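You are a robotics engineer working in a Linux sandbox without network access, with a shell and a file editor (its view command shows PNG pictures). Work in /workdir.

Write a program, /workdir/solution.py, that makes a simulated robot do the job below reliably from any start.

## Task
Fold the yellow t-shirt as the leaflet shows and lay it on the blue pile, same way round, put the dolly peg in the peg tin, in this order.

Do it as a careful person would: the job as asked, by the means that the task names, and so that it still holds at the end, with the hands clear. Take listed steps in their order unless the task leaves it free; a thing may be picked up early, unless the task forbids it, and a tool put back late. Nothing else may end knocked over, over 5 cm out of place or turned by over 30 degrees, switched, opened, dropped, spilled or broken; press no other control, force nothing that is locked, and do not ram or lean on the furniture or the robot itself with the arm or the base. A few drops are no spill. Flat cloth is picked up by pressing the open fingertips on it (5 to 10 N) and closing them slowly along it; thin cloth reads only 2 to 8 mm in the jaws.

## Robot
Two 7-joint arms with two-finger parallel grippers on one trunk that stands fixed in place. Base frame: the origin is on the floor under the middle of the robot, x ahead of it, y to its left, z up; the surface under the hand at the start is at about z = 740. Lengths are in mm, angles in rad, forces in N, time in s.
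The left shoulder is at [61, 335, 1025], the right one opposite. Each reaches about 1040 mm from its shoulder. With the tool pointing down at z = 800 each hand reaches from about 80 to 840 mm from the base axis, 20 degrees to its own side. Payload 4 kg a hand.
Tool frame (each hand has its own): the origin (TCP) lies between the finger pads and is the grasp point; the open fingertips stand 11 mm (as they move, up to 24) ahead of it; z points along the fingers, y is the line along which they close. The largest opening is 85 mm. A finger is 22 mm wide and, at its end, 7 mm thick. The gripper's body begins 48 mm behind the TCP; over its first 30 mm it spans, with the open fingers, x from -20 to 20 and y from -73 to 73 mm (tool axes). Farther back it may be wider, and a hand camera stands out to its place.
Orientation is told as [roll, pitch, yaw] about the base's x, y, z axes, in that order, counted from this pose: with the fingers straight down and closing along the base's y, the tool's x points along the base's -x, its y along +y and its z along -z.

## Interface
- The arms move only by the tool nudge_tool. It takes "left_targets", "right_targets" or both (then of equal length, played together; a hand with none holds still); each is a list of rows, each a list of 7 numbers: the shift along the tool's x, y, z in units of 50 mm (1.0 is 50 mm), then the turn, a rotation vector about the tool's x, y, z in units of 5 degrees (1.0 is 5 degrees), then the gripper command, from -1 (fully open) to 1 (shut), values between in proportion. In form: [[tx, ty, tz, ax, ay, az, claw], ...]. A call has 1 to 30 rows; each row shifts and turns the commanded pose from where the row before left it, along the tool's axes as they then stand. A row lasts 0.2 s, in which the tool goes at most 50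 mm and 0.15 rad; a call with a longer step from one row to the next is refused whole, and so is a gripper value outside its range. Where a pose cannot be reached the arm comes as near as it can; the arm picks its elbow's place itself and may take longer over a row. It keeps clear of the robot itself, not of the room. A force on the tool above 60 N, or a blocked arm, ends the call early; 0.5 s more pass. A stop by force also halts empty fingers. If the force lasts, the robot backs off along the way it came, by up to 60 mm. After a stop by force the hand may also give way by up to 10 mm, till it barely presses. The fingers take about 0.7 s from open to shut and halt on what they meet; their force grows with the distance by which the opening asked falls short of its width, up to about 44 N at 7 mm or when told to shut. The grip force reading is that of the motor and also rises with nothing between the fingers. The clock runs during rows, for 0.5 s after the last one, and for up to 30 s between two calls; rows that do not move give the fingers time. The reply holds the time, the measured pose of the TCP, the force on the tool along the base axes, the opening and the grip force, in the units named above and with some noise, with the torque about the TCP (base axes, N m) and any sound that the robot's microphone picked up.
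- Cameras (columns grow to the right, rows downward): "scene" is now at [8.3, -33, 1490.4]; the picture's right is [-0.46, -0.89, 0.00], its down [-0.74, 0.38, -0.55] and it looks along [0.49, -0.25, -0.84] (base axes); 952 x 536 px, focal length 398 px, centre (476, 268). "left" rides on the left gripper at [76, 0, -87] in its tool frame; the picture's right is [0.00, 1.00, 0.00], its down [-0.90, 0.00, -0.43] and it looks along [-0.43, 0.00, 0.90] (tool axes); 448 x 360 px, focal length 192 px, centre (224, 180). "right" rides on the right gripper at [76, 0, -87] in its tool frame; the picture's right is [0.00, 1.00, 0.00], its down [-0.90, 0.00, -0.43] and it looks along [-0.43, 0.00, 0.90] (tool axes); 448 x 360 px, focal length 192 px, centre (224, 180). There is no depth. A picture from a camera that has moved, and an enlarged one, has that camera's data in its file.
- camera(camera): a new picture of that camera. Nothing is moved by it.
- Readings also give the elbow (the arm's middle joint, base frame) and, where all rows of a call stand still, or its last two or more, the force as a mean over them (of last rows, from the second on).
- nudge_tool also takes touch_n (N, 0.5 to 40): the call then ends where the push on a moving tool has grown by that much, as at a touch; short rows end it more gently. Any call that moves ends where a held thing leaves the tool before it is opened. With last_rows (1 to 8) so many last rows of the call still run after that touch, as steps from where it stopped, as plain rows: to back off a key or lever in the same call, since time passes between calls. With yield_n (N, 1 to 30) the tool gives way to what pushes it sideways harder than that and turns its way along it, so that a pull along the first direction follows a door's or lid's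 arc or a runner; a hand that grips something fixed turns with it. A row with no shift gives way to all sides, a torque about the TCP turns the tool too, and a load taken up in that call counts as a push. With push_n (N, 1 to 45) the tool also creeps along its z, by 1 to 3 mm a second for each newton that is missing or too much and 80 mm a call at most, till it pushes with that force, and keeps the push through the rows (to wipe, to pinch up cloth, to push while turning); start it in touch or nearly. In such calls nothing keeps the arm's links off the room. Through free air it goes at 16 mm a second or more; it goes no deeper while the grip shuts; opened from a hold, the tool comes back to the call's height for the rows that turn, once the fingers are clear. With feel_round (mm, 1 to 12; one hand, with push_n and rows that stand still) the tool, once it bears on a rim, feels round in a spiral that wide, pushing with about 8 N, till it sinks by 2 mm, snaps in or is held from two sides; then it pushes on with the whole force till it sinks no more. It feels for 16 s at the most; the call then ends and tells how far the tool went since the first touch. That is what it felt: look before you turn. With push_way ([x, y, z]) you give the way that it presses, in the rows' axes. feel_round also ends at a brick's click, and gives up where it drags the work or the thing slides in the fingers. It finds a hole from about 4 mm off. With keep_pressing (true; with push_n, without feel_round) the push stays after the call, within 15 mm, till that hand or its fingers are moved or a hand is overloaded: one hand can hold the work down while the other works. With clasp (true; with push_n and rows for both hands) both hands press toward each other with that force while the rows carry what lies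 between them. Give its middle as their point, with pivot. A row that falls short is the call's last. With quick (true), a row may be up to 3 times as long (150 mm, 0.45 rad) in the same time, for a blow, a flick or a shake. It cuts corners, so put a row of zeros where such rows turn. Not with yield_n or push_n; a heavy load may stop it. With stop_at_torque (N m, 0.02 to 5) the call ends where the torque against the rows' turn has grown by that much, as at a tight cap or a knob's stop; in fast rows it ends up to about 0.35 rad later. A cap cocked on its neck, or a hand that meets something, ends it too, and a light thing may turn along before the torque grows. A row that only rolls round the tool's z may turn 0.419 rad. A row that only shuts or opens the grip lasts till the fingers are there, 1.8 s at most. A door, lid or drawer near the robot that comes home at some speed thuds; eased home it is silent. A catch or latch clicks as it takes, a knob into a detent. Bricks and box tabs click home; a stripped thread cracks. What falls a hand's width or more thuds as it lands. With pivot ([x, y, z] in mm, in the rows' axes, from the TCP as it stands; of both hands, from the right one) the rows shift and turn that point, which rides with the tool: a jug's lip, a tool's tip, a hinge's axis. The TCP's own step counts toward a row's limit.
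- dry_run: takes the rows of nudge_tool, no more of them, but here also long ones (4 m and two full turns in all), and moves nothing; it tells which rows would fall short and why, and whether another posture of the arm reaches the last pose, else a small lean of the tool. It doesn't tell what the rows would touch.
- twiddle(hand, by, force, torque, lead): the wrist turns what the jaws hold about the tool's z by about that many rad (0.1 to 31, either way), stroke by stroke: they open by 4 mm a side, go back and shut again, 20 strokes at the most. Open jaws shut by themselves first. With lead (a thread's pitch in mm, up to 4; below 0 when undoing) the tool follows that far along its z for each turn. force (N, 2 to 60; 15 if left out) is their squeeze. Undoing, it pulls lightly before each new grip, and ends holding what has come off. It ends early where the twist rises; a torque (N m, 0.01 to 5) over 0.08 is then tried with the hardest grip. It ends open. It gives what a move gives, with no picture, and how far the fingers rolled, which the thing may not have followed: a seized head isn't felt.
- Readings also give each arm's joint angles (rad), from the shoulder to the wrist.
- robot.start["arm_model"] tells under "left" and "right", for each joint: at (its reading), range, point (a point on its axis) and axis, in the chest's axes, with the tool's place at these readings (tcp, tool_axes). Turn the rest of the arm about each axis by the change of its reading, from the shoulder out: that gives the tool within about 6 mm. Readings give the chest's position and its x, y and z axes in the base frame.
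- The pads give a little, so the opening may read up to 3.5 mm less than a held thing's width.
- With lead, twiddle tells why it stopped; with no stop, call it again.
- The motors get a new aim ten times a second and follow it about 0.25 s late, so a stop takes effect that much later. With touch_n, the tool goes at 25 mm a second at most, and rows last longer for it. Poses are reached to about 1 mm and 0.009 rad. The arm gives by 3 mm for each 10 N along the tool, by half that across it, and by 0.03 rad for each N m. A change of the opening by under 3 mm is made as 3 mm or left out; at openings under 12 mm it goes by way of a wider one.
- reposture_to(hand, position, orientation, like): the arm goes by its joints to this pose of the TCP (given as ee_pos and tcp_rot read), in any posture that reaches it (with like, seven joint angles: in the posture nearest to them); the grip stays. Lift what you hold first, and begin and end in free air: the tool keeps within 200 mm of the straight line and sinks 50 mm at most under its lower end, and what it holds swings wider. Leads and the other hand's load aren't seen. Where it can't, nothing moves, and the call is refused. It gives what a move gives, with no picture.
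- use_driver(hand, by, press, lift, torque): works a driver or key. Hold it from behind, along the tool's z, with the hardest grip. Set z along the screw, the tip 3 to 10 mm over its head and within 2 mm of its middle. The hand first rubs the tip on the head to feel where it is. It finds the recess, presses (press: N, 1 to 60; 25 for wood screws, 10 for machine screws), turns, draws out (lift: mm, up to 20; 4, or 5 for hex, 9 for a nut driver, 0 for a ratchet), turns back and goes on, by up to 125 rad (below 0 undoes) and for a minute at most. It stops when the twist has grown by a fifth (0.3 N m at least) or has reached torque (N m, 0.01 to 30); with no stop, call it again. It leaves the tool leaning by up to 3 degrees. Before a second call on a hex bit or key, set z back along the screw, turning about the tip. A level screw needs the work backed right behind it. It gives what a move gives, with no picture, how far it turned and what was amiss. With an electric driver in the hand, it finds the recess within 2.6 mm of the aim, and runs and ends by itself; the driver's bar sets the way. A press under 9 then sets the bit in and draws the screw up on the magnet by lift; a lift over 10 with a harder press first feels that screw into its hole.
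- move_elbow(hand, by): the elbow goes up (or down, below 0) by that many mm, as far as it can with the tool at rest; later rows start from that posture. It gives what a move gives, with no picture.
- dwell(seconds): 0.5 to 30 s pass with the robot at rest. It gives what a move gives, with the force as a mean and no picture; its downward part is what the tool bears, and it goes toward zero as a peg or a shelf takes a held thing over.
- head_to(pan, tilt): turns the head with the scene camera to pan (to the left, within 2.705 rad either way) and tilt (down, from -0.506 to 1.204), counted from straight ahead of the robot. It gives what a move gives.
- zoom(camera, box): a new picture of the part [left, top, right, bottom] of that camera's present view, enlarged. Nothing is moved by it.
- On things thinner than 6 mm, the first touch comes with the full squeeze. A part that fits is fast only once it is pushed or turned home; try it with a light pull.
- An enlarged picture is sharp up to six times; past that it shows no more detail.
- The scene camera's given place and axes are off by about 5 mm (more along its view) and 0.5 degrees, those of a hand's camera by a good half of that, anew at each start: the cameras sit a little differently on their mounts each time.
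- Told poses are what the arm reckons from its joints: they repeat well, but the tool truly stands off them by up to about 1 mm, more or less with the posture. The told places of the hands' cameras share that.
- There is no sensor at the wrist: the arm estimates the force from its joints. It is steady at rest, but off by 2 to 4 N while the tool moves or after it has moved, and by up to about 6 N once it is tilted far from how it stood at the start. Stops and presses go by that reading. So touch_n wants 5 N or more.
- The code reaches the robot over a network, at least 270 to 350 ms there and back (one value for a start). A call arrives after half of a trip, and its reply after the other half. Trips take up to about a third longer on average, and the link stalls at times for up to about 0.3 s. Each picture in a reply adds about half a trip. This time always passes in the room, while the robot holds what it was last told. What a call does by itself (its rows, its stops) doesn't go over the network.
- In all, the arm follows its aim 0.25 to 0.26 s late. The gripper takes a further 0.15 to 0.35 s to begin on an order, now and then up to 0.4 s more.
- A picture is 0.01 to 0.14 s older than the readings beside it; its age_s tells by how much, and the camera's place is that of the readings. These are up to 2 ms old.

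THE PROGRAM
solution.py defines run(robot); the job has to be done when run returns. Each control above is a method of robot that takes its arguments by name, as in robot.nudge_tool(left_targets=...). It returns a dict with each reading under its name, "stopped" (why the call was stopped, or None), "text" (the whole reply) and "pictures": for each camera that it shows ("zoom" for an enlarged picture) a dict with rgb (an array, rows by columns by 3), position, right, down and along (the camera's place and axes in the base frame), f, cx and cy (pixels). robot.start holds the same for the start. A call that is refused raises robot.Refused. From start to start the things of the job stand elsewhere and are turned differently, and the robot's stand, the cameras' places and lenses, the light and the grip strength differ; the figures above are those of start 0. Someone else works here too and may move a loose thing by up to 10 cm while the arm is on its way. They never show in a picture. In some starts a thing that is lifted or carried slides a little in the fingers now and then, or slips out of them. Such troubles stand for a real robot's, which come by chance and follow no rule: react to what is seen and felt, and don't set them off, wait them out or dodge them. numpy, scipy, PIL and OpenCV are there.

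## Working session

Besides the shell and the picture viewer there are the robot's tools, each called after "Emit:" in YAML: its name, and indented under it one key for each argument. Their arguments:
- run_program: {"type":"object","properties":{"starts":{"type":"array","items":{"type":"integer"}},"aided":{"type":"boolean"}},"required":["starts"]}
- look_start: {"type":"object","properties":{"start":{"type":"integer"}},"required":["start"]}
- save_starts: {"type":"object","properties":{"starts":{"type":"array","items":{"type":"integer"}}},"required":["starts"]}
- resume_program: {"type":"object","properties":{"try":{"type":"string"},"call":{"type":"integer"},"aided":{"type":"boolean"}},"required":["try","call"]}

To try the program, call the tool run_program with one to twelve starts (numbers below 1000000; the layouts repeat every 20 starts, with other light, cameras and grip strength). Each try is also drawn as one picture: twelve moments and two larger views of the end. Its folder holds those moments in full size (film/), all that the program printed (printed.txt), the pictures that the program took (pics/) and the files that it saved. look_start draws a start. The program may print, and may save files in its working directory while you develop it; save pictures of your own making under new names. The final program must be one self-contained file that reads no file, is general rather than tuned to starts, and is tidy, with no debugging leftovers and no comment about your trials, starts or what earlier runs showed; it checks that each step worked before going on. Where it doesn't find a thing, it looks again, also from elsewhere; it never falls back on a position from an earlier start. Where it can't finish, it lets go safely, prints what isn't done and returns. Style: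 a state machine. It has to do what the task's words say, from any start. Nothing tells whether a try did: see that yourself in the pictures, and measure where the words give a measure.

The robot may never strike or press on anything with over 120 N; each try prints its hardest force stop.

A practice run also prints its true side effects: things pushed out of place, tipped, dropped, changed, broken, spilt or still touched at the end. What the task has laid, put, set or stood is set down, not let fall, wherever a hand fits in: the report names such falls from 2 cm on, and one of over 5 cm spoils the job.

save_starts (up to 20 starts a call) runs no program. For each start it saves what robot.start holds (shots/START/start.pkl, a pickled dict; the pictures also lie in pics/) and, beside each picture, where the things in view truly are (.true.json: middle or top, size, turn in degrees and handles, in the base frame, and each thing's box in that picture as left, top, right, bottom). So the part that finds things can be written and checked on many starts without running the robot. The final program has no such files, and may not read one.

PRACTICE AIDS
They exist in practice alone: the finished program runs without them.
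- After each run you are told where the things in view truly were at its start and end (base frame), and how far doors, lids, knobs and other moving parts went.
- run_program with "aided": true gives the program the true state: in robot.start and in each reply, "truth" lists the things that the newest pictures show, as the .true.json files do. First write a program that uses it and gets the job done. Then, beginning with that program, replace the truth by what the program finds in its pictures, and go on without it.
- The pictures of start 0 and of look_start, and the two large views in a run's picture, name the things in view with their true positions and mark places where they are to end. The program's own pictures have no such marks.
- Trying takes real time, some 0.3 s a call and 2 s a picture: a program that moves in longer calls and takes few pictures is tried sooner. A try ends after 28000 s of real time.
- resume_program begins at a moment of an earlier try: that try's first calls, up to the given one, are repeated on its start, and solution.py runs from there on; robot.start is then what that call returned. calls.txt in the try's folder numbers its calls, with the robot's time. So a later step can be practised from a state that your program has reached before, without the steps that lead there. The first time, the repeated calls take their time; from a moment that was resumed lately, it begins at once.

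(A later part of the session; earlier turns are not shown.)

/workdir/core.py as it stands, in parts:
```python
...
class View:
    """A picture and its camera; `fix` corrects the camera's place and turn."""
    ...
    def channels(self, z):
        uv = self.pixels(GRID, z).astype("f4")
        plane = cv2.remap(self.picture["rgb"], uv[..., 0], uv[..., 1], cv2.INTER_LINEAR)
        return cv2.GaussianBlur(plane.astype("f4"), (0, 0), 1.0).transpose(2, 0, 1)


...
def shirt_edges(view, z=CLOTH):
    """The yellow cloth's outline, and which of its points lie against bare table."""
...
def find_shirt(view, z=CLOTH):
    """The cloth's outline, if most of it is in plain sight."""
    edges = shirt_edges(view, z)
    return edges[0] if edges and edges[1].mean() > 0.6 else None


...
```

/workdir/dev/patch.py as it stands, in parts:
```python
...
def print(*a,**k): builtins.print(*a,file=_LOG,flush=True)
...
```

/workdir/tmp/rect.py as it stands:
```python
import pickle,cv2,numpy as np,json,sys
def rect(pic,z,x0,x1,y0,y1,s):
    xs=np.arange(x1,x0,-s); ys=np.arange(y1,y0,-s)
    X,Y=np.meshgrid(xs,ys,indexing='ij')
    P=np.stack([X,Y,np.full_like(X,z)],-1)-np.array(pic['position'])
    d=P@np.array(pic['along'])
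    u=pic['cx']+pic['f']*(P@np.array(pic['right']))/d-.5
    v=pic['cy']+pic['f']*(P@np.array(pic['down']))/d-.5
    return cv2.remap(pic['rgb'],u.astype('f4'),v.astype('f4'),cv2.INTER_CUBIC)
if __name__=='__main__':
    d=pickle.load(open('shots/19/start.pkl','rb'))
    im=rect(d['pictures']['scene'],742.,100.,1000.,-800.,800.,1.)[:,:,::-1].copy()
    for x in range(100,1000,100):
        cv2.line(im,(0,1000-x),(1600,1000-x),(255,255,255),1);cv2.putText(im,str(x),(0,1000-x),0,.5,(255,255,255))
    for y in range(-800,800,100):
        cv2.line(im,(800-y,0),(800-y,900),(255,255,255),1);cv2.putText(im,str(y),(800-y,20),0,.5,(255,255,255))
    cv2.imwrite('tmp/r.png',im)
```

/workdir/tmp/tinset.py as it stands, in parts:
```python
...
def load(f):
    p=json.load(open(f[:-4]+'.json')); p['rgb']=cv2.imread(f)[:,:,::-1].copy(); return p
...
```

```bash
cd /workdir && sed -n 376,830p core.py
```

```text
                   for hand in hands}, push_n=pinch.force)
        self.trail = {hand: [self.now[hand]] for hand in hands}
        self.carry({hand: [alter(self.now[hand], up=9)] for hand in hands})

    def check_cloth(self):
        for hand in self.trail:
            if self.width(hand) < 0.8:
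                raise Trouble(f"the {hand} hand holds no cloth")

    def carry(self, keys, step=46.0, settle=0):
        """Moves pinched cloth, and notes the way so that it can be taken back."""
        paths = {hand: path + path[-1:] * settle for hand, path in self.plan(keys, step).items()}
        for hand, path in paths.items():
            self.trail[hand] += path
        self.play(paths)
        self.check_cloth()

    def take_back(self):
        """Lays pinched cloth down again along the way that it came."""
        hand = next(iter(self.trail))
        reached = int(np.argmin([distance(p[:3], self.now[hand][:3]) for p in self.trail[hand]]))
        self.move({hand: trail[reached::-1] for hand, trail in self.trail.items()})

    def release(self, keys):
        """Waits at the first key pose for the fingers to open, then goes through the others."""
        self.trail = None
        self.move_roughly({hand: poses[:1] * 4 + poses for hand, poses in keys.items()})

    def reposture(self, hand):
        p = rest_pose(hand)
        try:
            self.reading = self.robot.reposture_to(
                hand=hand, position=tcp(p).tolist(),
                orientation=Rotation.from_matrix(axes(p) @ FINGERS_DOWN).as_euler("xyz").tolist(),
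                like=[-0.46, 0.33, 0.0, 1.9, 0.0, 1.0, 2.03])
        except self.robot.Refused:
            return False
        self.now[hand] = self.measured(hand, p[3], self.now[hand][6])
        return distance(self.now[hand][:3], p[:3]) < 12

    def rest(self, *hands):
        """Brings hands to their rest, in the posture from which all steps begin."""
        for hand in hands or SIDE:
            if not self.reposture(hand):
                self.move_roughly({hand: [alter(self.now[hand], z=TABLE + 200), rest_pose(hand)]})
                if not self.reposture(hand):
                    raise Trouble(f"the {hand} arm does not get to its rest")

    def withdraw(self, last=None):
        """Moves the hands apart and to their rest; `last` has to unwind on its way."""
        keys = {}
        for hand, p in self.now.items():
            outward = SIDE[hand] * np.clip(SIDE[hand] * (rest_pose(hand)[1] - p[1]), 0, 80)
            keys[hand] = [alter(p, (min(0, 520 - p[0]), outward), z=TABLE + 140)]
        if last:
            keys[last] = [rest_pose(last)]
        self.move_roughly(keys)
        self.rest(*sorted(SIDE, key=lambda hand: hand == last))


# ---------------------------------------------------------------- seeing
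# Pictures are mapped onto level planes, at one pixel to the millimetre.

ORIGIN = np.array([100.0, -850.0])
GRID = np.stack(np.mgrid[0:850, 0:1650], -1) + ORIGIN
WORK_AREA = (abs(GRID[..., 0] - 480) < 200) & (abs(GRID[..., 1] + 100) < 600)
CAMERAS = ("scene", "left", "right")


class View:
    """A picture and its camera; `fix` corrects the camera's place and turn."""

    def __init__(self, picture, camera, fix=np.zeros(6)):
        self.picture, self.camera = picture, camera
        told = np.array([picture["right"], picture["down"], picture["along"]], float).T
        self.place = np.array(picture["position"], float) + told @ fix[:3]
        self.axes = told @ Rotation.from_rotvec(fix[3:], degrees=True).as_matrix()
        self.centre = np.array([picture["cx"], picture["cy"]]) - 0.5

    def pixels(self, xy, z):
        q = (np.concatenate([xy, np.full(xy.shape[:-1] + (1,), z)], -1) - self.place) @ self.axes
        return self.centre + self.picture["f"] * q[..., :2] / np.maximum(q[..., 2:], 1.0)

    def on_plane(self, pixels, z):
        rays = np.c_[(pixels - self.centre) / self.picture["f"], np.ones(len(pixels))] @ self.axes.T
        return self.place[:2] + rays[:, :2] * (z - self.place[2]) / rays[:, 2:]

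    def channels(self, z):
        uv = self.pixels(GRID, z).astype("f4")
        plane = cv2.remap(self.picture["rgb"], uv[..., 0], uv[..., 1], cv2.INTER_LINEAR)
        return cv2.GaussianBlur(plane.astype("f4"), (0, 0), 1.0).transpose(2, 0, 1)


def morph(mask, operation, size):
    disc = cv2.getStructuringElement(cv2.MORPH_ELLIPSE, (size, size))
    return cv2.morphologyEx(mask.astype("u1"), operation, disc) > 0


def opened(mask, size):
    return morph(mask, cv2.MORPH_OPEN, size)


def closed(mask, size):
    return morph(mask, cv2.MORPH_CLOSE, size)


def outlines(mask, least_area):
    """The borders of the mask's patches, the largest first."""
    contours = cv2.findContours(mask.astype("u1"), cv2.RETR_EXTERNAL, cv2.CHAIN_APPROX_NONE)[0]
    return [contour[:, 0, ::-1] + ORIGIN for contour in sorted(contours, key=cv2.contourArea, reverse=True)
            if cv2.contourArea(contour) > least_area]


def filled(outline):
    mask = np.zeros(GRID.shape[:2], "u1")
    return cv2.fillPoly(mask, [np.round(outline - ORIGIN)[:, ::-1].astype("i4")], 1) > 0


def yellow(r, g, b):
    score = g - 1.25 * b
    sure = opened((score > 0.22 * g + 12) & (r > 0.9 * g) & (r < 1.4 * g), 7)
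    if not sure.any():
        return sure
    return opened((score > 0.4 * np.median(score[sure])) & (r > 0.85 * g) & (r < 1.5 * g), 5)


def blue(r, g, b):
    return opened((b > 1.3 * r + 4) & (b > 1.1 * g), 7)


def red(r, g, b):
    return opened(closed((r > 1.75 * g) & (r > 1.75 * b) & (r > 25), 9), 5)


def wood(r, g, b):
    """Bare table: about as warm in colour as most of what is in the middle of the work area."""
    plain = (g > 25) & (r < 1.6 * g) & (b > 0.58 * g) & (b < 1.15 * g)
    warmth = r / np.maximum(b, 1)
    sample = warmth[plain & WORK_AREA]
    return plain & (warmth > np.median(sample) / 1.22) if sample.size else plain


def shirt_edges(view, z=CLOTH):
    """The yellow cloth's outline, and which of its points lie against bare table."""
    channels = view.channels(z)
    found = outlines(yellow(*channels), 5000)
    if not found:
        return None
    outward = normals(found[0])
    i, j = np.clip(found[0] + 6 * outward - ORIGIN, 0, np.array(GRID.shape[:2]) - 1).astype(int).T
    return found[0] + 0.5 * outward, wood(*channels)[i, j]


def find_shirt(view, z=CLOTH):
    """The cloth's outline, if most of it is in plain sight."""
    edges = shirt_edges(view, z)
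    return edges[0] if edges and edges[1].mean() > 0.6 else None


def shows_print(view, outline):
    return np.sum(red(*view.channels(CLOTH)) & filled(outline)) > 1500


def find_bundle(view, colour, low, high, margin):
    """A folded shirt, collar away from the robot: what has its colour both at its foot and at its top."""
    for outline in outlines(colour(*view.channels(low)) & colour(*view.channels(high)), 20000):
        bundle = Bundle(outline, 180)
        if (abs(2 * bundle.half - FOLDED_WIDTH) < margin and abs(bundle.length - FOLDED_LENGTH) < margin
                and bundle.area > (1 - margin / 150) * 2 * bundle.half * bundle.length):
            return bundle
    return None


def find_pile(view):
    return find_bundle(view, blue, TABLE + 4, PILE_TOP - 6, margin=20)


def find_shirt_on_pile(view):
    return find_bundle(view, yellow, PILE_TOP + 4, PILE_TOP + 22, margin=50)


def find_tin(view):
    """What is red at the height of the rim, and red or behind the pile at the tin's foot."""
    foot = view.channels(TABLE + 2)
    for outline in outlines(red(*view.channels(TIN_RIM)) & closed(red(*foot) | blue(*foot) | yellow(*foot), 9), 4000):
        box = bounding_box(outline)
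        hull = cv2.contourArea(cv2.convexHull(outline.astype("f4")))
        if 126 < box.length < 152 and 64 < box.width < 105 and hull > 0.85 * box.length * box.width:
            # The far rim is the true one: the near wall adds to the patch where the pile hides its foot.
            away = unit(wrap(box.angle + 90, bearing(box.centre - view.place[:2]), 180))
            return box._replace(centre=box.centre + away * (box.width - TIN_WIDTH) / 2, width=TIN_WIDTH)
    return None


def peg_candidates(view):
    """Short bars of wood that are warmer in colour than what lies round them, each with its likeness to the peg."""
    r, g, b = view.channels(TABLE + 12)
    table = wood(r, g, b)
    if not table.any():
        return []
    warmth = np.clip(r - b, 0, 255) * (r < 1.65 * g)
    contrast = warmth / np.maximum(cv2.medianBlur(warmth.astype("u1"), 61), 0.9 * np.median(warmth[table])) - 1
    shirt = morph(opened((b < 0.58 * g) & (r < 1.45 * g), 19), cv2.MORPH_DILATE, 11)
    ground = table | shirt | red(r, g, b) | blue(r, g, b)
    bars = []
    for least in (0.2, 0.33, 0.5):
        for outline in outlines(opened(closed(opened((contrast > least) & ~shirt, 3), 11), 7), 600):
            box = bounding_box(outline)
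            if 72 < box.length < 112 and 10 < box.width < 32:
                inside = filled(outline)
                around = morph(inside, cv2.MORPH_DILATE, 31) & ~inside
                size = np.exp(-((box.length - 93) / 22) ** 2 - ((box.width - 18) / 16) ** 2)
                solid = inside.sum() / (box.length * box.width)
                bars.append((min(contrast[inside].mean(), 0.7) * size * solid ** 2 * ground[around].mean() ** 2, box))
    return bars


def find_peg(view, plausible):
    bars = [bar for bar in peg_candidates(view) if bar[0] > 0.12 and plausible(bar[1].centre)]
    return max(bars, key=lambda bar: bar[0])[1] if bars else None


def find_free_spot(view, wish, barred=False):
    """The place next to `wish` with bare table all round it."""
    bare = closed(wood(*view.channels(TABLE)), 15) & ~np.asarray(barred)
    spots = GRID[cv2.distanceTransform(bare.astype("u1"), cv2.DIST_L2, 5) > 65]
    gaps = np.linalg.norm(spots - wish, axis=1)
    return spots[np.argmin(gaps)] if np.any(gaps < 150) else None


def calibrate(views):
    """Corrections of the cameras' mounts that make the shirt's outline agree with the first view."""
    spread = np.array([[5, 5, 8, 0.5, 0.5, 0.5]] + [[3, 3, 4, 0.3, 0.3, 0.3]] * 2).ravel()
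    seen = [(view, shirt_edges(view)) for view in views]
    seen = [(view, view.pixels(edges[0], CLOTH), edges[1]) for view, edges in seen if edges]

    def on_table(fixes, k, pick=slice(None)):
        view, pixels, _ = seen[k]
        fix = fixes.reshape(3, 6)[CAMERAS.index(view.camera)]
        return View(view.picture, view.camera, fix).on_plane(pixels[pick], CLOTH)

    def misfit(fixes):
        gaps = [np.sum((on_table(fixes, k, i) - on_table(fixes, 0, j)) * outward[j], 1) / 3 for k, i, j in pairs]
        return np.concatenate(gaps + [0.7 * fixes / spread])

    fixes = np.zeros(18)
    for gate in (25, 12, 6, 4):
        reference, free = on_table(fixes, 0), np.flatnonzero(seen[0][2])
        outward, tree, pairs = normals(reference), cKDTree(reference[free]), []
        for k in range(1, len(seen)):
            points = on_table(fixes, k)
            gap, j = tree.query(points)
            alike = np.sum(normals(points) * outward[free[j]], 1) > 0.85
            i = np.flatnonzero(seen[k][2] & (gap < gate) & alike)[::4]
            pairs.append((k, i, free[j[i]]))
        fixes = least_squares(misfit, fixes, loss="soft_l1", x_scale=spread).x
    return dict(zip(CAMERAS, fixes.reshape(3, 6)))


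class Eyes:
    """Takes pictures, and looks from other places for what they do not show."""

    def __init__(self, robot, arms):
        self.robot, self.arms = robot, arms
        self.fix = {camera: np.zeros(6) for camera in CAMERAS}
        self.last = self.scene = None

    def turn_head(self, pan=HEAD_PAN):
        self.robot.head_to(pan=pan, tilt=HEAD_TILT)

    def look(self, camera="scene"):
        self.last = View(self.robot.camera(camera=camera)["pictures"][camera], camera, self.fix[camera])
        if camera == "scene":
            self.scene = self.last
        return self.last

    def look_closely(self, centre, reach):
        corners = self.scene.pixels(centre + reach * np.array([[1, 1], [1, -1], [-1, 1], [-1, -1]]), TABLE)
        size = np.array(self.scene.picture["rgb"].shape[1::-1]) - 1
        box = np.clip([corners.min(0), corners.max(0)], 0, size).astype(int).ravel().tolist()
        self.last = View(self.robot.zoom(camera="scene", box=box)["pictures"]["zoom"], "scene", self.fix["scene"])
        return self.last

    def search(self, name, find, first=None):
        """What `find` makes of the first view that shows the thing. The hands must be free."""
        found = find(first or self.look())
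        for attempt in (self.with_hands_raised, self.with_head_turned, self.with_hand_cameras):
            if found is None:
                found = attempt(find)
        if found is None:
            raise Trouble(f"the {name} is not to be seen")
        return found

    def with_hands_raised(self, find):
        self.arms.move({hand: [alter(rest_pose(hand), up=170)] for hand in SIDE})
        found = find(self.look())
        self.arms.move({hand: [rest_pose(hand)] for hand in SIDE})
        return found

    def with_head_turned(self, find):
        found = None
        for pan in (HEAD_PAN + 0.6, HEAD_PAN - 0.6):
            if found is None:
                self.turn_head(pan)
                found = find(self.look())
        self.turn_head()
        self.look()
        return found

    def with_hand_cameras(self, find):
        found = None
        for hand, side in SIDE.items():
            for y in (500, 330, 160):
                if found is None:
                    self.arms.move({hand: [pose((450, side * y), TABLE + 230, side * 90, opening=85)]})
                    found = find(self.look(hand))
            self.arms.rest(hand)
        return found

    def check_unmoved(self, outline, z=CLOTH):
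        edges = shirt_edges(self.look(), z)
        if edges and edges[1].any() and np.percentile(cKDTree(outline).query(edges[0][edges[1]])[0], 70) > 6:
            raise Trouble("the shirt has been moved")


# ---------------------------------------------------------------- the job

class State(Enum):
    SURVEY = "find the things"
    CLEAR_PEG = "move the peg out of the shirt's way"
    TURN_FACE_DOWN = "spread the shirt face down"
    FOLD_RIGHT = "fold its right side in"
    FOLD_LEFT = "fold its left side in"
    FOLD_HEM = "fold its hem up to the collar"
    LAY_ON_PILE = "turn it over onto the pile"
    CHECK_PILE = "check that it lies square on the pile"
    LOOK_FOR_PEG = "find the peg"
    PASS_PEG = "bring the peg within reach of the right hand"
    PEG_TO_TIN = "put the peg in the tin"
    DONE = "done"


AFTER_TROUBLE = {State.CLEAR_PEG: State.SURVEY, State.TURN_FACE_DOWN: State.SURVEY,
                 State.PASS_PEG: State.LOOK_FOR_PEG, State.PEG_TO_TIN: State.LOOK_FOR_PEG}


class Job:
    """The state machine: each state is a method that does its step and names the next state."""

    def __init__(self, robot):
        self.robot = robot
        self.arms = Arms(robot)
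        self.eyes = Eyes(robot, self.arms)
        self.start_views = [View(robot.start["pictures"][hand], hand) for hand in SIDE]
        self.visits = Counter()
        self.overview = self.shirt = self.spread = self.pile = self.peg = self.tin = None
        self.place = None           # where the collar of the face-down shirt is to lie
        self.peg_hand = None        # the hand that holds the peg
        self.no_peg_at = []         # places where a closer look showed no peg

    def run(self):
        state = State.SURVEY
        while state is not State.DONE:
            self.visits[state] += 1
            if self.visits[state] > ATTEMPTS * (2 if state in AFTER_TROUBLE.values() else 1):
                steps = list(State)
                print("Not done:", "; ".join(step.value for step in steps[steps.index(state):-1]))
                return
            try:
                state = getattr(self, state.name.lower())()
            except (Trouble, ValueError, self.robot.Refused) as trouble:
                print(f"Could not {state.value}: {trouble}")
                self.let_go_safely()
                state = AFTER_TROUBLE.get(state, state)

    def let_go_safely(self):
        """Sets down whatever is held and takes the hands away; goes on even if a part fails."""
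        arms = self.arms

        def put_down():
            if arms.trail:
                arms.take_back()
            elif self.peg_hand and self.holds_peg():
                arms.touch_down(self.peg_hand, TABLE + PEG_GRIP - 3)

        def lift_off():
            opened_hands = {hand: alter(p, opening=max(p[6], 28)) for hand, p in arms.now.items()}
            arms.release({hand: [p, alter(p, z=max(p[2], TABLE + 140))] for hand, p in opened_hands.items()})

        for part in (put_down, lift_off, arms.withdraw):
            try:
                part()
            except (Trouble, self.robot.Refused) as trouble:
                print(f"While letting go: {trouble}")
        self.peg_hand, self.start_views = None, []

    # -------- the shirt

    def survey(self):
        self.eyes.turn_head()
        self.arms.rest()
        outline, self.overview = self.eyes.search("shirt", find_shirt), self.eyes.last
        if not shows_print(self.overview, outline):
            self.spread = self.look_at_shirt(Garment, CLOTH, outline.mean(0))
            return State.FOLD_RIGHT
        self.measure_spread_shirt([])
        self.pile = self.eyes.search("pile", find_pile)
        if not self.pile.collar_is_back():
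            print("The pile's collar does not seem to point away from the robot.")
        hem = self.shirt.at(self.shirt.foot(self.shirt.middle), self.shirt.middle)
        sleeve_span = np.ptp(self.shirt.v) / 2
        self.place = np.array([hem[0] + np.interp(hem[0], [190, 350], [25, -5]),
                               max(0, self.pile.outline[:, 1].max() + sleeve_span + 16)])
        self.peg = self.search_peg()
        return State.CLEAR_PEG if self.swept_by_shirt(ends_of(self.peg)).any() else State.TURN_FACE_DOWN

    def measure_spread_shirt(self, more_views):
        told = [View(view.picture, view.camera) for view in [self.overview] + self.start_views + more_views]
        self.eyes.fix = calibrate(told)
        self.overview = View(told[0].picture, told[0].camera, self.eyes.fix[told[0].camera])
        self.shirt = Garment(shirt_edges(self.overview)[0], 180)

    def swept_by_shirt(self, points):
        """Which points the shirt will cover or brush as it is turned face down."""
        by_sleeve = points[..., 0] < self.place[0] + 0.58 * self.shirt.length
        middle = max(self.place[1], self.shirt.outline[:, 1].mean())
        edge = np.where(by_sleeve, self.place[1] + np.ptp(self.shirt.v) / 2, middle + self.shirt.half)
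        return points[..., 1] < edge + 35

    def look_at_shirt(self, kind, z, centre=None):
        """The face-down shirt, with u running away from the robot."""
        view = self.eyes.look_closely(self.spread.outline.mean(0) if centre is None else centre, 295)
        return kind(self.eyes.search("shirt", lambda v: find_shirt(v, z), view), 0)

    def shoulder_pinches(self):
        shirt, poses = self.shirt, {}
        for hand, side in SIDE.items():
            v = shirt.middle - side * SHOULDER_GRIP
            seam = shirt.end(v - 40, v + 40, -1)
            outward = wrap(shirt.angle - 180 - np.degrees(np.arctan(seam[1])))
            poses[hand] = pinch_pose(hand, shirt.at(seam(v), v), outward, side * 110, SHOULDER_PINCH)
        return poses

    def turn_face_down(self):
        """Lifts the shirt by its shoulders, swings it out and lays it down toward the robot."""
        arms, eyes = self.arms, self.eyes
        arms.move({hand: [alter(p, z=TABLE + 110)] for hand, p in self.shoulder_pinches().items()})
        hand_views = [eyes.look(hand) for hand in SIDE]
        eyes.check_unmoved(self.shirt.outline)
        self.measure_spread_shirt(hand_views)
        arms.move({hand: [p] for hand, p in self.shoulder_pinches().items()})
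        arms.pinch(SIDE, SHOULDER_PINCH)

        shirt, (x, y) = self.shirt, self.place
        half = distance(arms.now["left"][:2], arms.now["right"][:2]) / 2 + 6
```

```bash
cd /workdir && cat tmp/top.py tmp/ev.py; ls runs/021_start113 runs/021_start113/pics; grep -n "STATE\|SHAPE\|moved\|TRUTH\|SEARCH" runs/021_start113/log.txt | cut -c1-260
```

```text
# usage: top.py run cols scale starts...   rectified zooms, one row per start
import sys,cv2,numpy as np,json,glob
sys.path.insert(0,'/workdir/tmp')
def load(f):
    p=json.load(open(f[:-4]+'.json')); p['rgb']=cv2.imread(f); return p
from rect import rect
if __name__=='__main__':
    run,cols,s=sys.argv[1],int(sys.argv[2]),float(sys.argv[3]); ims=[]
    sel=None
    args=sys.argv[4:]
    if args and args[0].startswith('i='): sel=[int(x) for x in args[0][2:].split(',')]; args=args[1:]
    ds=[f'runs/{run}_start{k}' for k in args] or sorted(glob.glob(f'runs/{run}_start*'))
    for d in ds:
        fs=sorted(glob.glob(d+'/pics/*zoom.png'))
        if sel: fs=[fs[i] for i in sel if -len(fs)<=i<len(fs)]
        for f in fs:
            p=load(f); full=rect(p,745.,100.,900.,-800.,500.,4.)
            hsv=cv2.cvtColor(full,cv2.COLOR_BGR2HSV); m=(hsv[...,0]>18)&(hsv[...,0]<35)&(hsv[...,1]>130)&(hsv[...,2]>110)
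            m=cv2.morphologyEx(m.astype('u1'),cv2.MORPH_OPEN,np.ones((5,5)))
            i,j=np.nonzero(m)
            if len(i)==0: continue
            cx,cy=900-4*(i.min()+i.max())/2,500-4*(j.min()+j.max())/2
            hw=max(130,(j.max()-j.min())*2+20); hh=250 if i.max()-i.min()>80 else 150
            hw=270 if hw>200 else 190 if hw>135 else 135
            im=rect(p,745.,cx-hh,cx+hh,cy-hw,cy+hw,s)
            cv2.putText(im,d.split('start')[1]+' '+f.split('/')[-1][:3],(3,14),0,.5,(255,255,255),1); ims.append(im)
    rows=[];cur=[]
    for im in ims:
        if sum(x.shape[1] for x in cur)+im.shape[1]>cols: rows.append(cur);cur=[]
        cur.append(im)
    rows.append(cur)
    rows=[np.hstack([np.pad(x,((0,max(y.shape[0] for y in r)-x.shape[0]+2),(0,2),(0,0))) for x in r]) for r in rows]
    W=max(r.shape[1] for r in rows)
    cv2.imwrite('tmp/a.png',np.vstack([np.pad(r,((0,0),(0,W-r.shape[1]),(0,0))) for r in rows]))
# events and final fit of a run
import sys,glob,re,json,numpy as np
for d in sorted(glob.glob(f'runs/{sys.argv[1]}_start*')):
    k=int(d.split('start')[1]); t=open(d+'/log.txt').read()
    pl=max([x for x in json.load(open(f'shots/{k%20}/pics/000_scene.true.json'))['things'] if x['name']=='folded blue t-shirt'],key=lambda x:x['centre'][2])
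    S=re.findall(r'^SHAPE a (\S+) mid \S+ w (\S+) len (\S+) area \S+ \| L (\S+) (\S+) R (\S+) (\S+)',t,re.M); s='%d'%k
    st=[x for x in S if float(x[1])<240 and float(x[2])>330]; bu=[x for x in S if float(x[2])<330]
    if S: s+=' flat %s,%s'%S[0][1:3]
    if st: s+=' strip L%s,%s R%s,%s'%st[-1][3:]
    if bu: s+=' bun %sx%s'%bu[-1][1:3]
    m=re.findall(r"TRUTH (\{'name': 'yellow.*)",t)
    if m:
        T=eval(m[-1]); c=np.array(pl['centre'][:2]); a=np.radians(pl['yaw']+90); R=np.array([[np.cos(a),-np.sin(a)],[np.sin(a),np.cos(a)]])
        C=(np.array(T['corners'])[:,:2]-c)@R; C=C[np.argsort(np.arctan2(C[:,1],C[:,0]))]; n=(np.array(T['neck'][:2])-c)@R
        s+=' | '+' '.join('%d,%d'%tuple(x) for x in C)+' neck %d,%d top %d'%(*n,T['top_z'])
    print(s,*re.findall(r'^VARIANT (\{.+\})',t,re.M))
    ev=[l[:170] for l in t.split('\n') if l.startswith(('Could','Not ','While','NOREP','SEARCH','The pile')) or 'Error' in l]
    seen=[]
    for e in ev:
        if e not in seen: seen.append(e); print('      ',ev.count(e),'x',e)
runs/021_start113:
calls.txt
film
film.png
fix.pkl
log.txt
pics
printed.txt
solution.py

runs/021_start113/pics:
000_left.json
000_left.png
000_right.json
000_right.png
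000_scene.json
000_scene.png
005_scene.json
005_scene.png
006_scene.json
006_scene.png
007_scene.json
007_scene.png
008_scene.json
008_scene.png
011_left.json
011_left.png
028_scene.json
028_scene.png
029_scene.json
029_scene.png
030_scene.json
030_scene.png
032_left.json
032_left.png
033_right.json
033_right.png
035_scene.json
035_scene.png
050_zoom.json
050_zoom.png
051_zoom.json
051_zoom.png
053_scene.json
053_scene.png
066_zoom.json
066_zoom.png
067_zoom.json
067_zoom.png
070_scene.json
070_scene.png
076_zoom.json
076_zoom.png
079_scene.json
079_scene.png
085_zoom.json
085_zoom.png
088_scene.json
088_scene.png
094_zoom.json
094_zoom.png
097_scene.json
097_scene.png
103_scene.json
103_scene.png
104_zoom.json
104_zoom.png
2:STATE SURVEY t=0
3:TRUTH {'name': 'yellow t-shirt', 'centre': [440.0, 63.0, 742.0], 'corners': [[224.0, -123.0, 742.0], [576.0, -178.0, 743.0], [532.0, 325.0, 743.0], [195.0, 209.0, 742.0]], 'top_z': 749.0, 'own_corners': [[195.0, 209.0, 742.0], [224.0, -123.0, 742.0], [576.0,
4:TRUTH {'name': 'dolly peg', 'centre': [304.0, 363.0, 748.0], 'yaw': 109.0, 'tilt': 0, 'foot_top_z': [740.0, 756.0]}
5:TRUTH {'name': 'yellow t-shirt', 'centre': [440.0, 63.0, 742.0], 'corners': [[224.0, -123.0, 742.0], [576.0, -178.0, 743.0], [532.0, 325.0, 743.0], [195.0, 209.0, 742.0]], 'top_z': 749.0, 'own_corners': [[195.0, 209.0, 742.0], [224.0, -123.0, 742.0], [576.0,
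6:TRUTH {'name': 'dolly peg', 'centre': [304.0, 363.0, 748.0], 'yaw': 109.0, 'tilt': 0, 'foot_top_z': [740.0, 756.0]}
7:TRUTH {'name': 'yellow t-shirt', 'centre': [440.0, 63.0, 742.0], 'corners': [[224.0, -123.0, 742.0], [576.0, -178.0, 743.0], [532.0, 325.0, 743.0], [195.0, 209.0, 742.0]], 'top_z': 749.0, 'own_corners': [[195.0, 209.0, 742.0], [224.0, -123.0, 742.0], [576.0,
8:TRUTH {'name': 'dolly peg', 'centre': [304.0, 363.0, 748.0], 'yaw': 109.0, 'tilt': 0, 'foot_top_z': [740.0, 756.0]}
9:STATE CLEAR_PEG t=8
10:TRUTH {'name': 'yellow t-shirt', 'centre': [440.0, 63.0, 742.0], 'corners': [[224.0, -123.0, 742.0], [576.0, -178.0, 743.0], [532.0, 325.0, 743.0], [195.0, 209.0, 742.0]], 'top_z': 749.0, 'own_corners': [[195.0, 209.0, 742.0], [224.0, -123.0, 742.0], [576.0
11:TRUTH {'name': 'dolly peg', 'centre': [304.0, 363.0, 748.0], 'yaw': 109.0, 'tilt': 0, 'foot_top_z': [740.0, 756.0]}
18:TRUTH {'name': 'yellow t-shirt', 'centre': [440.0, 63.0, 742.0], 'corners': [[224.0, -123.0, 742.0], [576.0, -178.0, 743.0], [532.0, 325.0, 743.0], [195.0, 209.0, 742.0]], 'top_z': 749.0, 'own_corners': [[195.0, 209.0, 742.0], [224.0, -123.0, 742.0], [576.0
19:TRUTH {'name': 'dolly peg', 'centre': [304.0, 363.0, 748.0], 'yaw': 109.0, 'tilt': 0, 'foot_top_z': [740.0, 756.0]}
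45:STATE SURVEY t=33
46:TRUTH {'name': 'yellow t-shirt', 'centre': [440.0, 63.0, 742.0], 'corners': [[224.0, -123.0, 742.0], [576.0, -178.0, 743.0], [532.0, 325.0, 743.0], [195.0, 209.0, 742.0]], 'top_z': 749.0, 'own_corners': [[195.0, 209.0, 742.0], [224.0, -123.0, 742.0], [576.0
47:TRUTH {'name': 'dolly peg', 'centre': [567.0, 382.0, 748.0], 'yaw': 90.0, 'tilt': 0, 'foot_top_z': [740.0, 756.0]}
48:TRUTH {'name': 'yellow t-shirt', 'centre': [440.0, 63.0, 742.0], 'corners': [[224.0, -123.0, 742.0], [576.0, -178.0, 743.0], [532.0, 325.0, 743.0], [195.0, 209.0, 742.0]], 'top_z': 749.0, 'own_corners': [[195.0, 209.0, 742.0], [224.0, -123.0, 742.0], [576.0
49:TRUTH {'name': 'dolly peg', 'centre': [567.0, 382.0, 748.0], 'yaw': 90.0, 'tilt': 0, 'foot_top_z': [740.0, 756.0]}
50:TRUTH {'name': 'yellow t-shirt', 'centre': [440.0, 63.0, 742.0], 'corners': [[224.0, -123.0, 742.0], [576.0, -178.0, 743.0], [532.0, 325.0, 743.0], [195.0, 209.0, 742.0]], 'top_z': 749.0, 'own_corners': [[195.0, 209.0, 742.0], [224.0, -123.0, 742.0], [576.0
51:TRUTH {'name': 'dolly peg', 'centre': [567.0, 382.0, 748.0], 'yaw': 90.0, 'tilt': 0, 'foot_top_z': [740.0, 756.0]}
52:STATE TURN_FACE_DOWN t=37
56:TRUTH {'name': 'yellow t-shirt', 'centre': [440.0, 63.0, 742.0], 'corners': [[224.0, -123.0, 742.0], [576.0, -178.0, 743.0], [532.0, 325.0, 743.0], [195.0, 209.0, 742.0]], 'top_z': 749.0, 'own_corners': [[195.0, 209.0, 742.0], [224.0, -123.0, 742.0], [576.0
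57:TRUTH {'name': 'dolly peg', 'centre': [567.0, 382.0, 748.0], 'yaw': 90.0, 'tilt': 0, 'foot_top_z': [740.0, 756.0]}
58:TRUTH {'name': 'yellow t-shirt', 'centre': [440.0, 63.0, 742.0], 'corners': [[224.0, -123.0, 742.0], [576.0, -178.0, 743.0], [532.0, 325.0, 743.0], [195.0, 209.0, 742.0]], 'top_z': 749.0, 'own_corners': [[195.0, 209.0, 742.0], [224.0, -123.0, 742.0], [576.0
59:TRUTH {'name': 'dolly peg', 'centre': [567.0, 382.0, 748.0], 'yaw': 90.0, 'tilt': 0, 'foot_top_z': [740.0, 756.0]}
60:TRUTH {'name': 'yellow t-shirt', 'centre': [440.0, 63.0, 742.0], 'corners': [[224.0, -123.0, 742.0], [576.0, -178.0, 743.0], [532.0, 325.0, 743.0], [195.0, 209.0, 742.0]], 'top_z': 749.0, 'own_corners': [[195.0, 209.0, 742.0], [224.0, -123.0, 742.0], [576.0
61:TRUTH {'name': 'dolly peg', 'centre': [567.0, 382.0, 748.0], 'yaw': 90.0, 'tilt': 0, 'foot_top_z': [740.0, 756.0]}
83:TRUTH {'name': 'yellow t-shirt', 'centre': [430.0, 77.0, 743.0], 'corners': [[647.0, -87.0, 751.0], [659.0, 235.0, 742.0], [320.0, 324.0, 749.0], [317.0, -168.0, 748.0]], 'top_z': 762.0, 'own_corners': [[659.0, 235.0, 742.0], [647.0, -87.0, 751.0], [317.0, 
84:TRUTH {'name': 'dolly peg', 'centre': [567.0, 382.0, 748.0], 'yaw': 90.0, 'tilt': 0, 'foot_top_z': [740.0, 756.0]}
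85:SHAPE a 0.8 mid 68 w 326 len 436 area 151 | L 229 160 R 228 160
86:STATE FOLD_RIGHT t=85
87:TRUTH {'name': 'yellow t-shirt', 'centre': [430.0, 77.0, 743.0], 'corners': [[647.0, -87.0, 751.0], [659.0, 235.0, 742.0], [320.0, 324.0, 749.0], [317.0, -168.0, 748.0]], 'top_z': 762.0, 'own_corners': [[659.0, 235.0, 742.0], [647.0, -87.0, 751.0], [317.0, 
88:TRUTH {'name': 'dolly peg', 'centre': [567.0, 382.0, 748.0], 'yaw': 90.0, 'tilt': 0, 'foot_top_z': [740.0, 756.0]}
89:SHAPE a 0.8 mid 68 w 326 len 436 area 151 | L 229 160 R 228 160
93:TRUTH {'name': 'yellow t-shirt', 'centre': [430.0, 77.0, 743.0], 'corners': [[647.0, -87.0, 751.0], [659.0, 235.0, 742.0], [320.0, 324.0, 749.0], [317.0, -168.0, 748.0]], 'top_z': 762.0, 'own_corners': [[659.0, 235.0, 742.0], [647.0, -87.0, 751.0], [317.0, 
94:TRUTH {'name': 'dolly peg', 'centre': [567.0, 382.0, 748.0], 'yaw': 90.0, 'tilt': 0, 'foot_top_z': [740.0, 756.0]}
113:TRUTH {'name': 'yellow t-shirt', 'centre': [427.0, 100.0, 745.0], 'corners': [[651.0, -16.0, 743.0], [664.0, 217.0, 742.0], [326.0, 318.0, 750.0], [236.0, -11.0, 751.0]], 'top_z': 773.0, 'own_corners': [[664.0, 217.0, 742.0], [642.0, 33.0, 756.0], [319.0, 
114:TRUTH {'name': 'dolly peg', 'centre': [567.0, 382.0, 748.0], 'yaw': 90.0, 'tilt': 0, 'foot_top_z': [740.0, 756.0]}
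115:SHAPE a -3.7 mid 138 w 243 len 441 area 111 | L 223 163 R 92 79
116:STATE FOLD_LEFT t=120
117:TRUTH {'name': 'yellow t-shirt', 'centre': [427.0, 100.0, 745.0], 'corners': [[651.0, -16.0, 743.0], [664.0, 217.0, 742.0], [326.0, 318.0, 750.0], [236.0, -11.0, 751.0]], 'top_z': 773.0, 'own_corners': [[664.0, 217.0, 742.0], [642.0, 33.0, 756.0], [319.0, 
118:TRUTH {'name': 'dolly peg', 'centre': [567.0, 382.0, 748.0], 'yaw': 90.0, 'tilt': 0, 'foot_top_z': [740.0, 756.0]}
119:SHAPE a -3.7 mid 138 w 243 len 441 area 111 | L 223 163 R 92 79
123:TRUTH {'name': 'yellow t-shirt', 'centre': [427.0, 100.0, 745.0], 'corners': [[651.0, -16.0, 743.0], [664.0, 217.0, 742.0], [326.0, 318.0, 750.0], [236.0, -11.0, 751.0]], 'top_z': 773.0, 'own_corners': [[664.0, 217.0, 742.0], [642.0, 33.0, 756.0], [319.0, 
124:TRUTH {'name': 'dolly peg', 'centre': [567.0, 382.0, 748.0], 'yaw': 90.0, 'tilt': 0, 'foot_top_z': [740.0, 756.0]}
125:Could not fold its left side in: the shirt has been moved
132:STATE FOLD_LEFT t=139
133:TRUTH {'name': 'yellow t-shirt', 'centre': [427.0, 100.0, 745.0], 'corners': [[651.0, -16.0, 743.0], [664.0, 217.0, 742.0], [326.0, 318.0, 750.0], [236.0, -11.0, 751.0]], 'top_z': 773.0, 'own_corners': [[664.0, 217.0, 742.0], [642.0, 33.0, 756.0], [319.0, 
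134:TRUTH {'name': 'dolly peg', 'centre': [567.0, 382.0, 748.0], 'yaw': 90.0, 'tilt': 0, 'foot_top_z': [740.0, 756.0]}
135:SHAPE a -3.8 mid 138 w 243 len 441 area 111 | L 222 163 R 92 79
139:TRUTH {'name': 'yellow t-shirt', 'centre': [427.0, 100.0, 745.0], 'corners': [[651.0, -16.0, 743.0], [664.0, 217.0, 742.0], [326.0, 318.0, 750.0], [236.0, -11.0, 751.0]], 'top_z': 773.0, 'own_corners': [[664.0, 217.0, 742.0], [642.0, 33.0, 756.0], [319.0, 
140:TRUTH {'name': 'dolly peg', 'centre': [567.0, 382.0, 748.0], 'yaw': 90.0, 'tilt': 0, 'foot_top_z': [740.0, 756.0]}
141:Could not fold its left side in: the shirt has been moved
148:STATE FOLD_LEFT t=160
149:TRUTH {'name': 'yellow t-shirt', 'centre': [427.0, 100.0, 745.0], 'corners': [[651.0, -16.0, 743.0], [664.0, 217.0, 742.0], [326.0, 318.0, 750.0], [236.0, -11.0, 751.0]], 'top_z': 773.0, 'own_corners': [[664.0, 217.0, 742.0], [642.0, 33.0, 756.0], [319.0, 
150:TRUTH {'name': 'dolly peg', 'centre': [567.0, 382.0, 748.0], 'yaw': 90.0, 'tilt': 0, 'foot_top_z': [740.0, 756.0]}
151:SHAPE a -3.8 mid 138 w 243 len 441 area 111 | L 222 163 R 92 79
155:TRUTH {'name': 'yellow t-shirt', 'centre': [427.0, 100.0, 745.0], 'corners': [[651.0, -16.0, 743.0], [664.0, 217.0, 742.0], [326.0, 318.0, 750.0], [236.0, -11.0, 751.0]], 'top_z': 773.0, 'own_corners': [[664.0, 217.0, 742.0], [642.0, 33.0, 756.0], [319.0, 
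156:TRUTH {'name': 'dolly peg', 'centre': [567.0, 382.0, 748.0], 'yaw': 90.0, 'tilt': 0, 'foot_top_z': [740.0, 756.0]}
157:Could not fold its left side in: the shirt has been moved
164:STATE FOLD_LEFT t=180
165:TRUTH {'name': 'yellow t-shirt', 'centre': [427.0, 100.0, 745.0], 'corners': [[651.0, -16.0, 743.0], [664.0, 217.0, 742.0], [326.0, 318.0, 750.0], [236.0, -11.0, 751.0]], 'top_z': 773.0, 'own_corners': [[664.0, 217.0, 742.0], [642.0, 33.0, 756.0], [319.0, 
166:TRUTH {'name': 'dolly peg', 'centre': [567.0, 382.0, 748.0], 'yaw': 90.0, 'tilt': 0, 'foot_top_z': [740.0, 756.0]}
167:SHAPE a -3.8 mid 138 w 243 len 441 area 111 | L 222 163 R 92 80
171:TRUTH {'name': 'yellow t-shirt', 'centre': [427.0, 100.0, 745.0], 'corners': [[651.0, -16.0, 743.0], [664.0, 217.0, 742.0], [326.0, 318.0, 750.0], [236.0, -11.0, 751.0]], 'top_z': 773.0, 'own_corners': [[664.0, 217.0, 742.0], [642.0, 33.0, 756.0], [319.0, 
172:TRUTH {'name': 'dolly peg', 'centre': [567.0, 382.0, 748.0], 'yaw': 90.0, 'tilt': 0, 'foot_top_z': [740.0, 756.0]}
173:Could not fold its left side in: the shirt has been moved
182:TRUTH {'name': 'yellow t-shirt', 'centre': [427.0, 100.0, 745.0], 'corners': [[651.0, -16.0, 743.0], [664.0, 217.0, 742.0], [326.0, 318.0, 750.0], [236.0, -11.0, 751.0]], 'top_z': 773.0, 'own_corners': [[664.0, 217.0, 742.0], [642.0, 33.0, 756.0], [319.0, 
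183:TRUTH {'name': 'dolly peg', 'centre': [567.0, 382.0, 748.0], 'yaw': 90.0, 'tilt': 0, 'foot_top_z': [740.0, 756.0]}
184:TRUTH {'name': 'yellow t-shirt', 'centre': [427.0, 100.0, 745.0], 'corners': [[651.0, -16.0, 743.0], [664.0, 217.0, 742.0], [326.0, 318.0, 750.0], [236.0, -11.0, 751.0]], 'top_z': 773.0, 'own_corners': [[664.0, 217.0, 742.0], [642.0, 33.0, 756.0], [319.0, 
185:TRUTH {'name': 'dolly peg', 'centre': [567.0, 382.0, 748.0], 'yaw': 90.0, 'tilt': 0, 'foot_top_z': [740.0, 756.0]}
```

```bash
cd /workdir && cat > tmp/cu.py <<'EOF'
import sys,json,pickle,cv2,numpy as np
sys.path.insert(0,'/workdir')
import core as C
def ld(d,n,fix):
    p=json.load(open(f'{d}/pics/{n}.json')); p['rgb']=cv2.imread(f'{d}/pics/{n}.png')[...,::-1].copy(); return C.View(p,'scene',fix)
d='runs/021_start113'; fix=pickle.load(open(d+'/fix.pkl','rb'))['scene']
a=ld(d,'067_zoom',fix); b=ld(d,'070_scene',fix)
oa=C.find_shirt(a); ob,fr=C.shirt_edges(b)
g=C.cKDTree(oa).query(ob[fr])[0]; print(len(g),np.percentile(g,[10,30,50,70,90]))
ims=[]
for v in (a,b):
    im=np.ascontiguousarray(v.channels(743).transpose(1,2,0)[...,::-1].astype('u1'))
    for o,c in((oa,(255,0,0)),(ob[fr],(0,0,255))):
        i,j=np.round(o-C.ORIGIN).astype(int).T; im[i,j]=c
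    ims.append(im[50:650,700:1300][::-1,::-1])
cv2.imwrite('tmp/a.png',np.hstack(ims))
EOF
python3 tmp/cu.py
```

```text
1858 [ 0.          0.96237047  1.         45.21162478 89.18201524]
```

View /workdir/tmp/a.png

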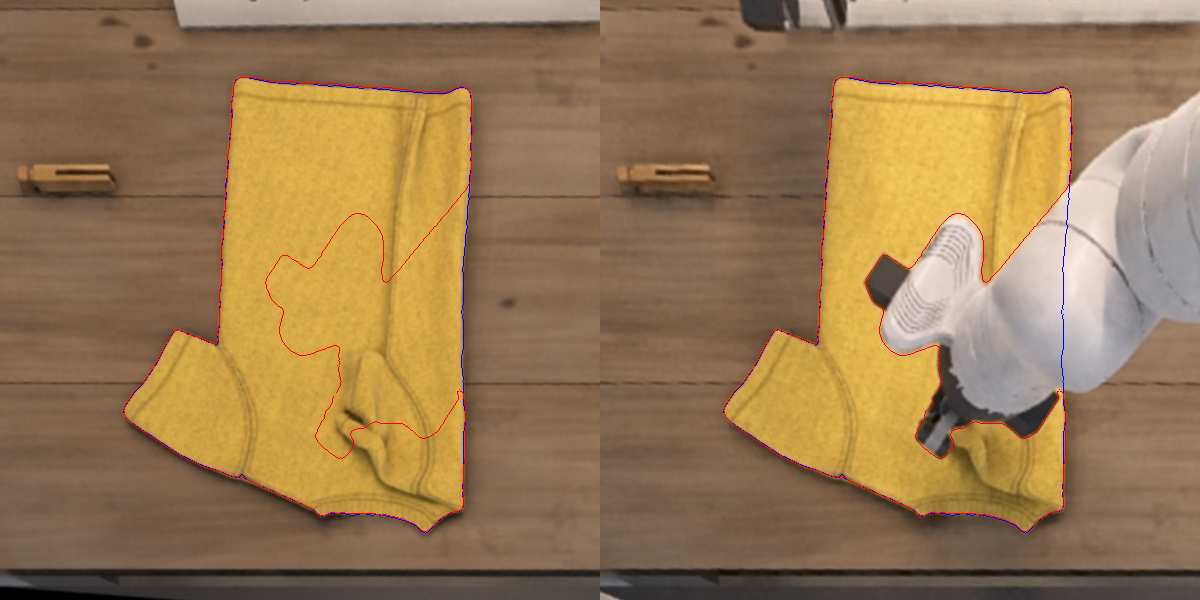

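```bash
cd /workdir && python3 tmp/top.py 021 1900 1.5 i=1,2,4 116 119 104 111 && python3 tmp/ev.py 021; python3 tmp/ev.py 020
```

```text
100 flat 328,436 strip L91,88 R87,87 bun 176x228 | -108,-81 83,-87 96,88 -111,86 neck 95,0 top 816
102 flat 327,431 strip L88,86 R85,86 bun 173x227 | -111,-78 86,-95 99,78 -108,84 neck 95,-9 top 814
104 flat 322,431 strip L91,94 R83,94 bun 186x224 | -119,-83 76,-80 91,75 -108,96 neck 83,6 top 822
106 flat 322,430 strip L95,89 R90,88 bun 186x225 | -116,-80 81,-90 71,100 -121,79 neck 84,2 top 817
107 flat 324,436 strip L88,90 R84,89 bun 175x229 | -118,-77 83,-85 84,86 -110,87 neck 89,4 top 815
110 flat 328,434 strip L92,88 R83,88 bun 180x227 | -115,-84 87,-93 82,86 -118,76 neck 88,-7 top 814
111 flat 326,435 strip L85,89 R101,90 bun 184x233 | -116,-85 92,-80 89,92 -113,88 neck 93,-4 top 823
112 flat 326,427 strip L90,86 R83,85 bun 170x227 | -114,-74 91,-90 94,83 -113,74 neck 91,-3 top 823
113 flat 326,436 | 352,213 425,434 124,619 -47,325 neck -25,410 top 773
       4 x Could not fold its left side in: the shirt has been moved
       1 x Not done: fold its left side in; fold its hem up to the collar; turn it over onto the pile; check that it lies square on the pile; find the peg; bring the peg within reac
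114 flat 321,430 strip L97,90 R88,89 bun 181x229 | -121,-86 86,-95 81,91 -121,77 neck 89,-18 top 819
       2 x SEARCH with_hands_raised
116 flat 323,425 strip L91,89 R77,90 bun 178x220 | -114,-82 78,-102 101,82 -110,86 neck 98,-3 top 827
       1 x Could not fold its right side in: that side still sticks out
119 flat 319,432 strip L88,89 R89,89 bun 180x224 | -126,-85 85,-87 76,87 -120,85 neck 83,-10 top 820
80 flat 326,438 strip L86,88 R89,89 bun 177x234 | -127,-76 86,-75 78,104 -126,96 neck 88,4 top 813
81 flat 325,440 strip L83,89 R90,89 bun 177x232 | -108,-81 90,-96 95,89 -100,93 neck 99,-8 top 817
83 flat 325,435 strip L98,88 R90,88 bun 185x226 | -117,-87 86,-101 84,97 -118,74 neck 92,-5 top 815
       1 x SEARCH with_hands_raised
       1 x SEARCH with_head_turned
85 flat 325,439 strip L86,88 R88,88 bun 176x226 | -119,-77 92,-81 91,86 -114,86 neck 93,-3 top 814
       1 x SEARCH with_hands_raised
       1 x SEARCH with_head_turned
86 flat 328,437 strip L88,88 R75,88 bun 172x224 | -124,-82 77,-84 75,78 -128,67 neck 70,-11 top 819
88 flat 326,435 strip L92,84 R81,83 bun 174x222 | -116,-83 83,-90 70,101 -110,79 neck 86,-3 top 819
89 flat 325,437 strip L96,86 R86,85 bun 177x226 | -108,-77 95,-84 95,92 -112,83 neck 95,-5 top 817
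93 flat 326,430 strip L90,82 R89,83 bun 177x225 | -136,-92 71,-96 67,78 -139,67 neck 69,-18 top 819
       1 x Not done: an edge of the shirt lies 30 mm off the pile's.
94 flat 325,431 strip L101,89 R88,89 bun 175x231 | 151,486 137,638 -41,655 -65,491 neck -52,547 top 779
       4 x SEARCH with_hands_raised
       4 x Could not turn it over onto the pile: a hand fell short
       1 x Not done: turn it over onto the pile; check that it lies square on the pile; find the peg; bring the peg within reach of the right hand; put the peg in the tin
95 flat 328,441 strip L86,80 R85,80 bun 165x228 | -114,-74 86,-89 86,87 -108,79 neck 92,-9 top 817
96 flat 324,437 strip L88,89 R86,88 bun 173x229 | -128,-72 80,-69 65,113 -135,92 neck 81,16 top 814
       1 x Not done: an edge of the shirt lies 26 mm off the pile's.
98 flat 324,435 strip L90,89 R91,89 bun 180x227 | -106,-87 94,-93 92,97 -113,82 neck 99,-4 top 814
```

View /workdir/tmp/a.png

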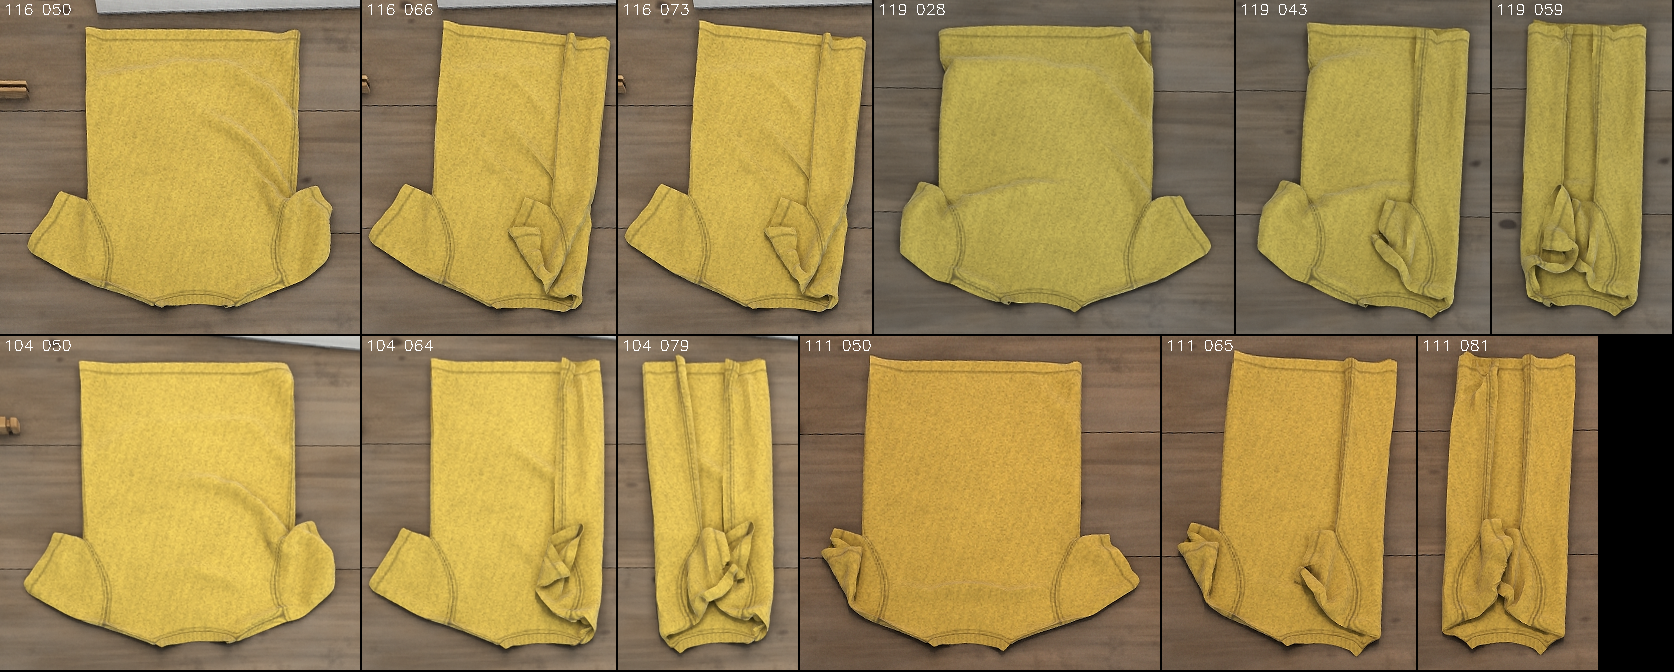

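```bash
cd /workdir && python3 tmp/top.py 020 1900 1.8 i=1 && cp tmp/a.png tmp/m0.png && python3 tmp/top.py 021 1900 1.8 i=1 && python3 -c "
import cv2,numpy as np
a,b=cv2.imread('tmp/m0.png'),cv2.imread('tmp/a.png');W=max(a.shape[1],b.shape[1])
cv2.imwrite('tmp/a.png',np.vstack([np.pad(x,((0,6),(0,W-x.shape[1]),(0,0))) for x in(a,b)]))"; diff <(sed -n '/def turn_face_down/,/def fold_right/p' runs/020_start80/solution.py) <(sed -n '/def turn_face_down/,/def fold_right/p' core.py); diff <(sed -n '/def release/,/def reposture/p' runs/020_start80/solution.py) <(sed -n '/def release/,/def reposture/p' core.py)
```

```text
1a2
>         """Waits at the first key pose for the fingers to open, then goes through the others."""
3c4
<         self.move_roughly(keys)
---
>         self.move_roughly({hand: poses[:1] * 4 + poses for hand, poses in keys.items()})
```

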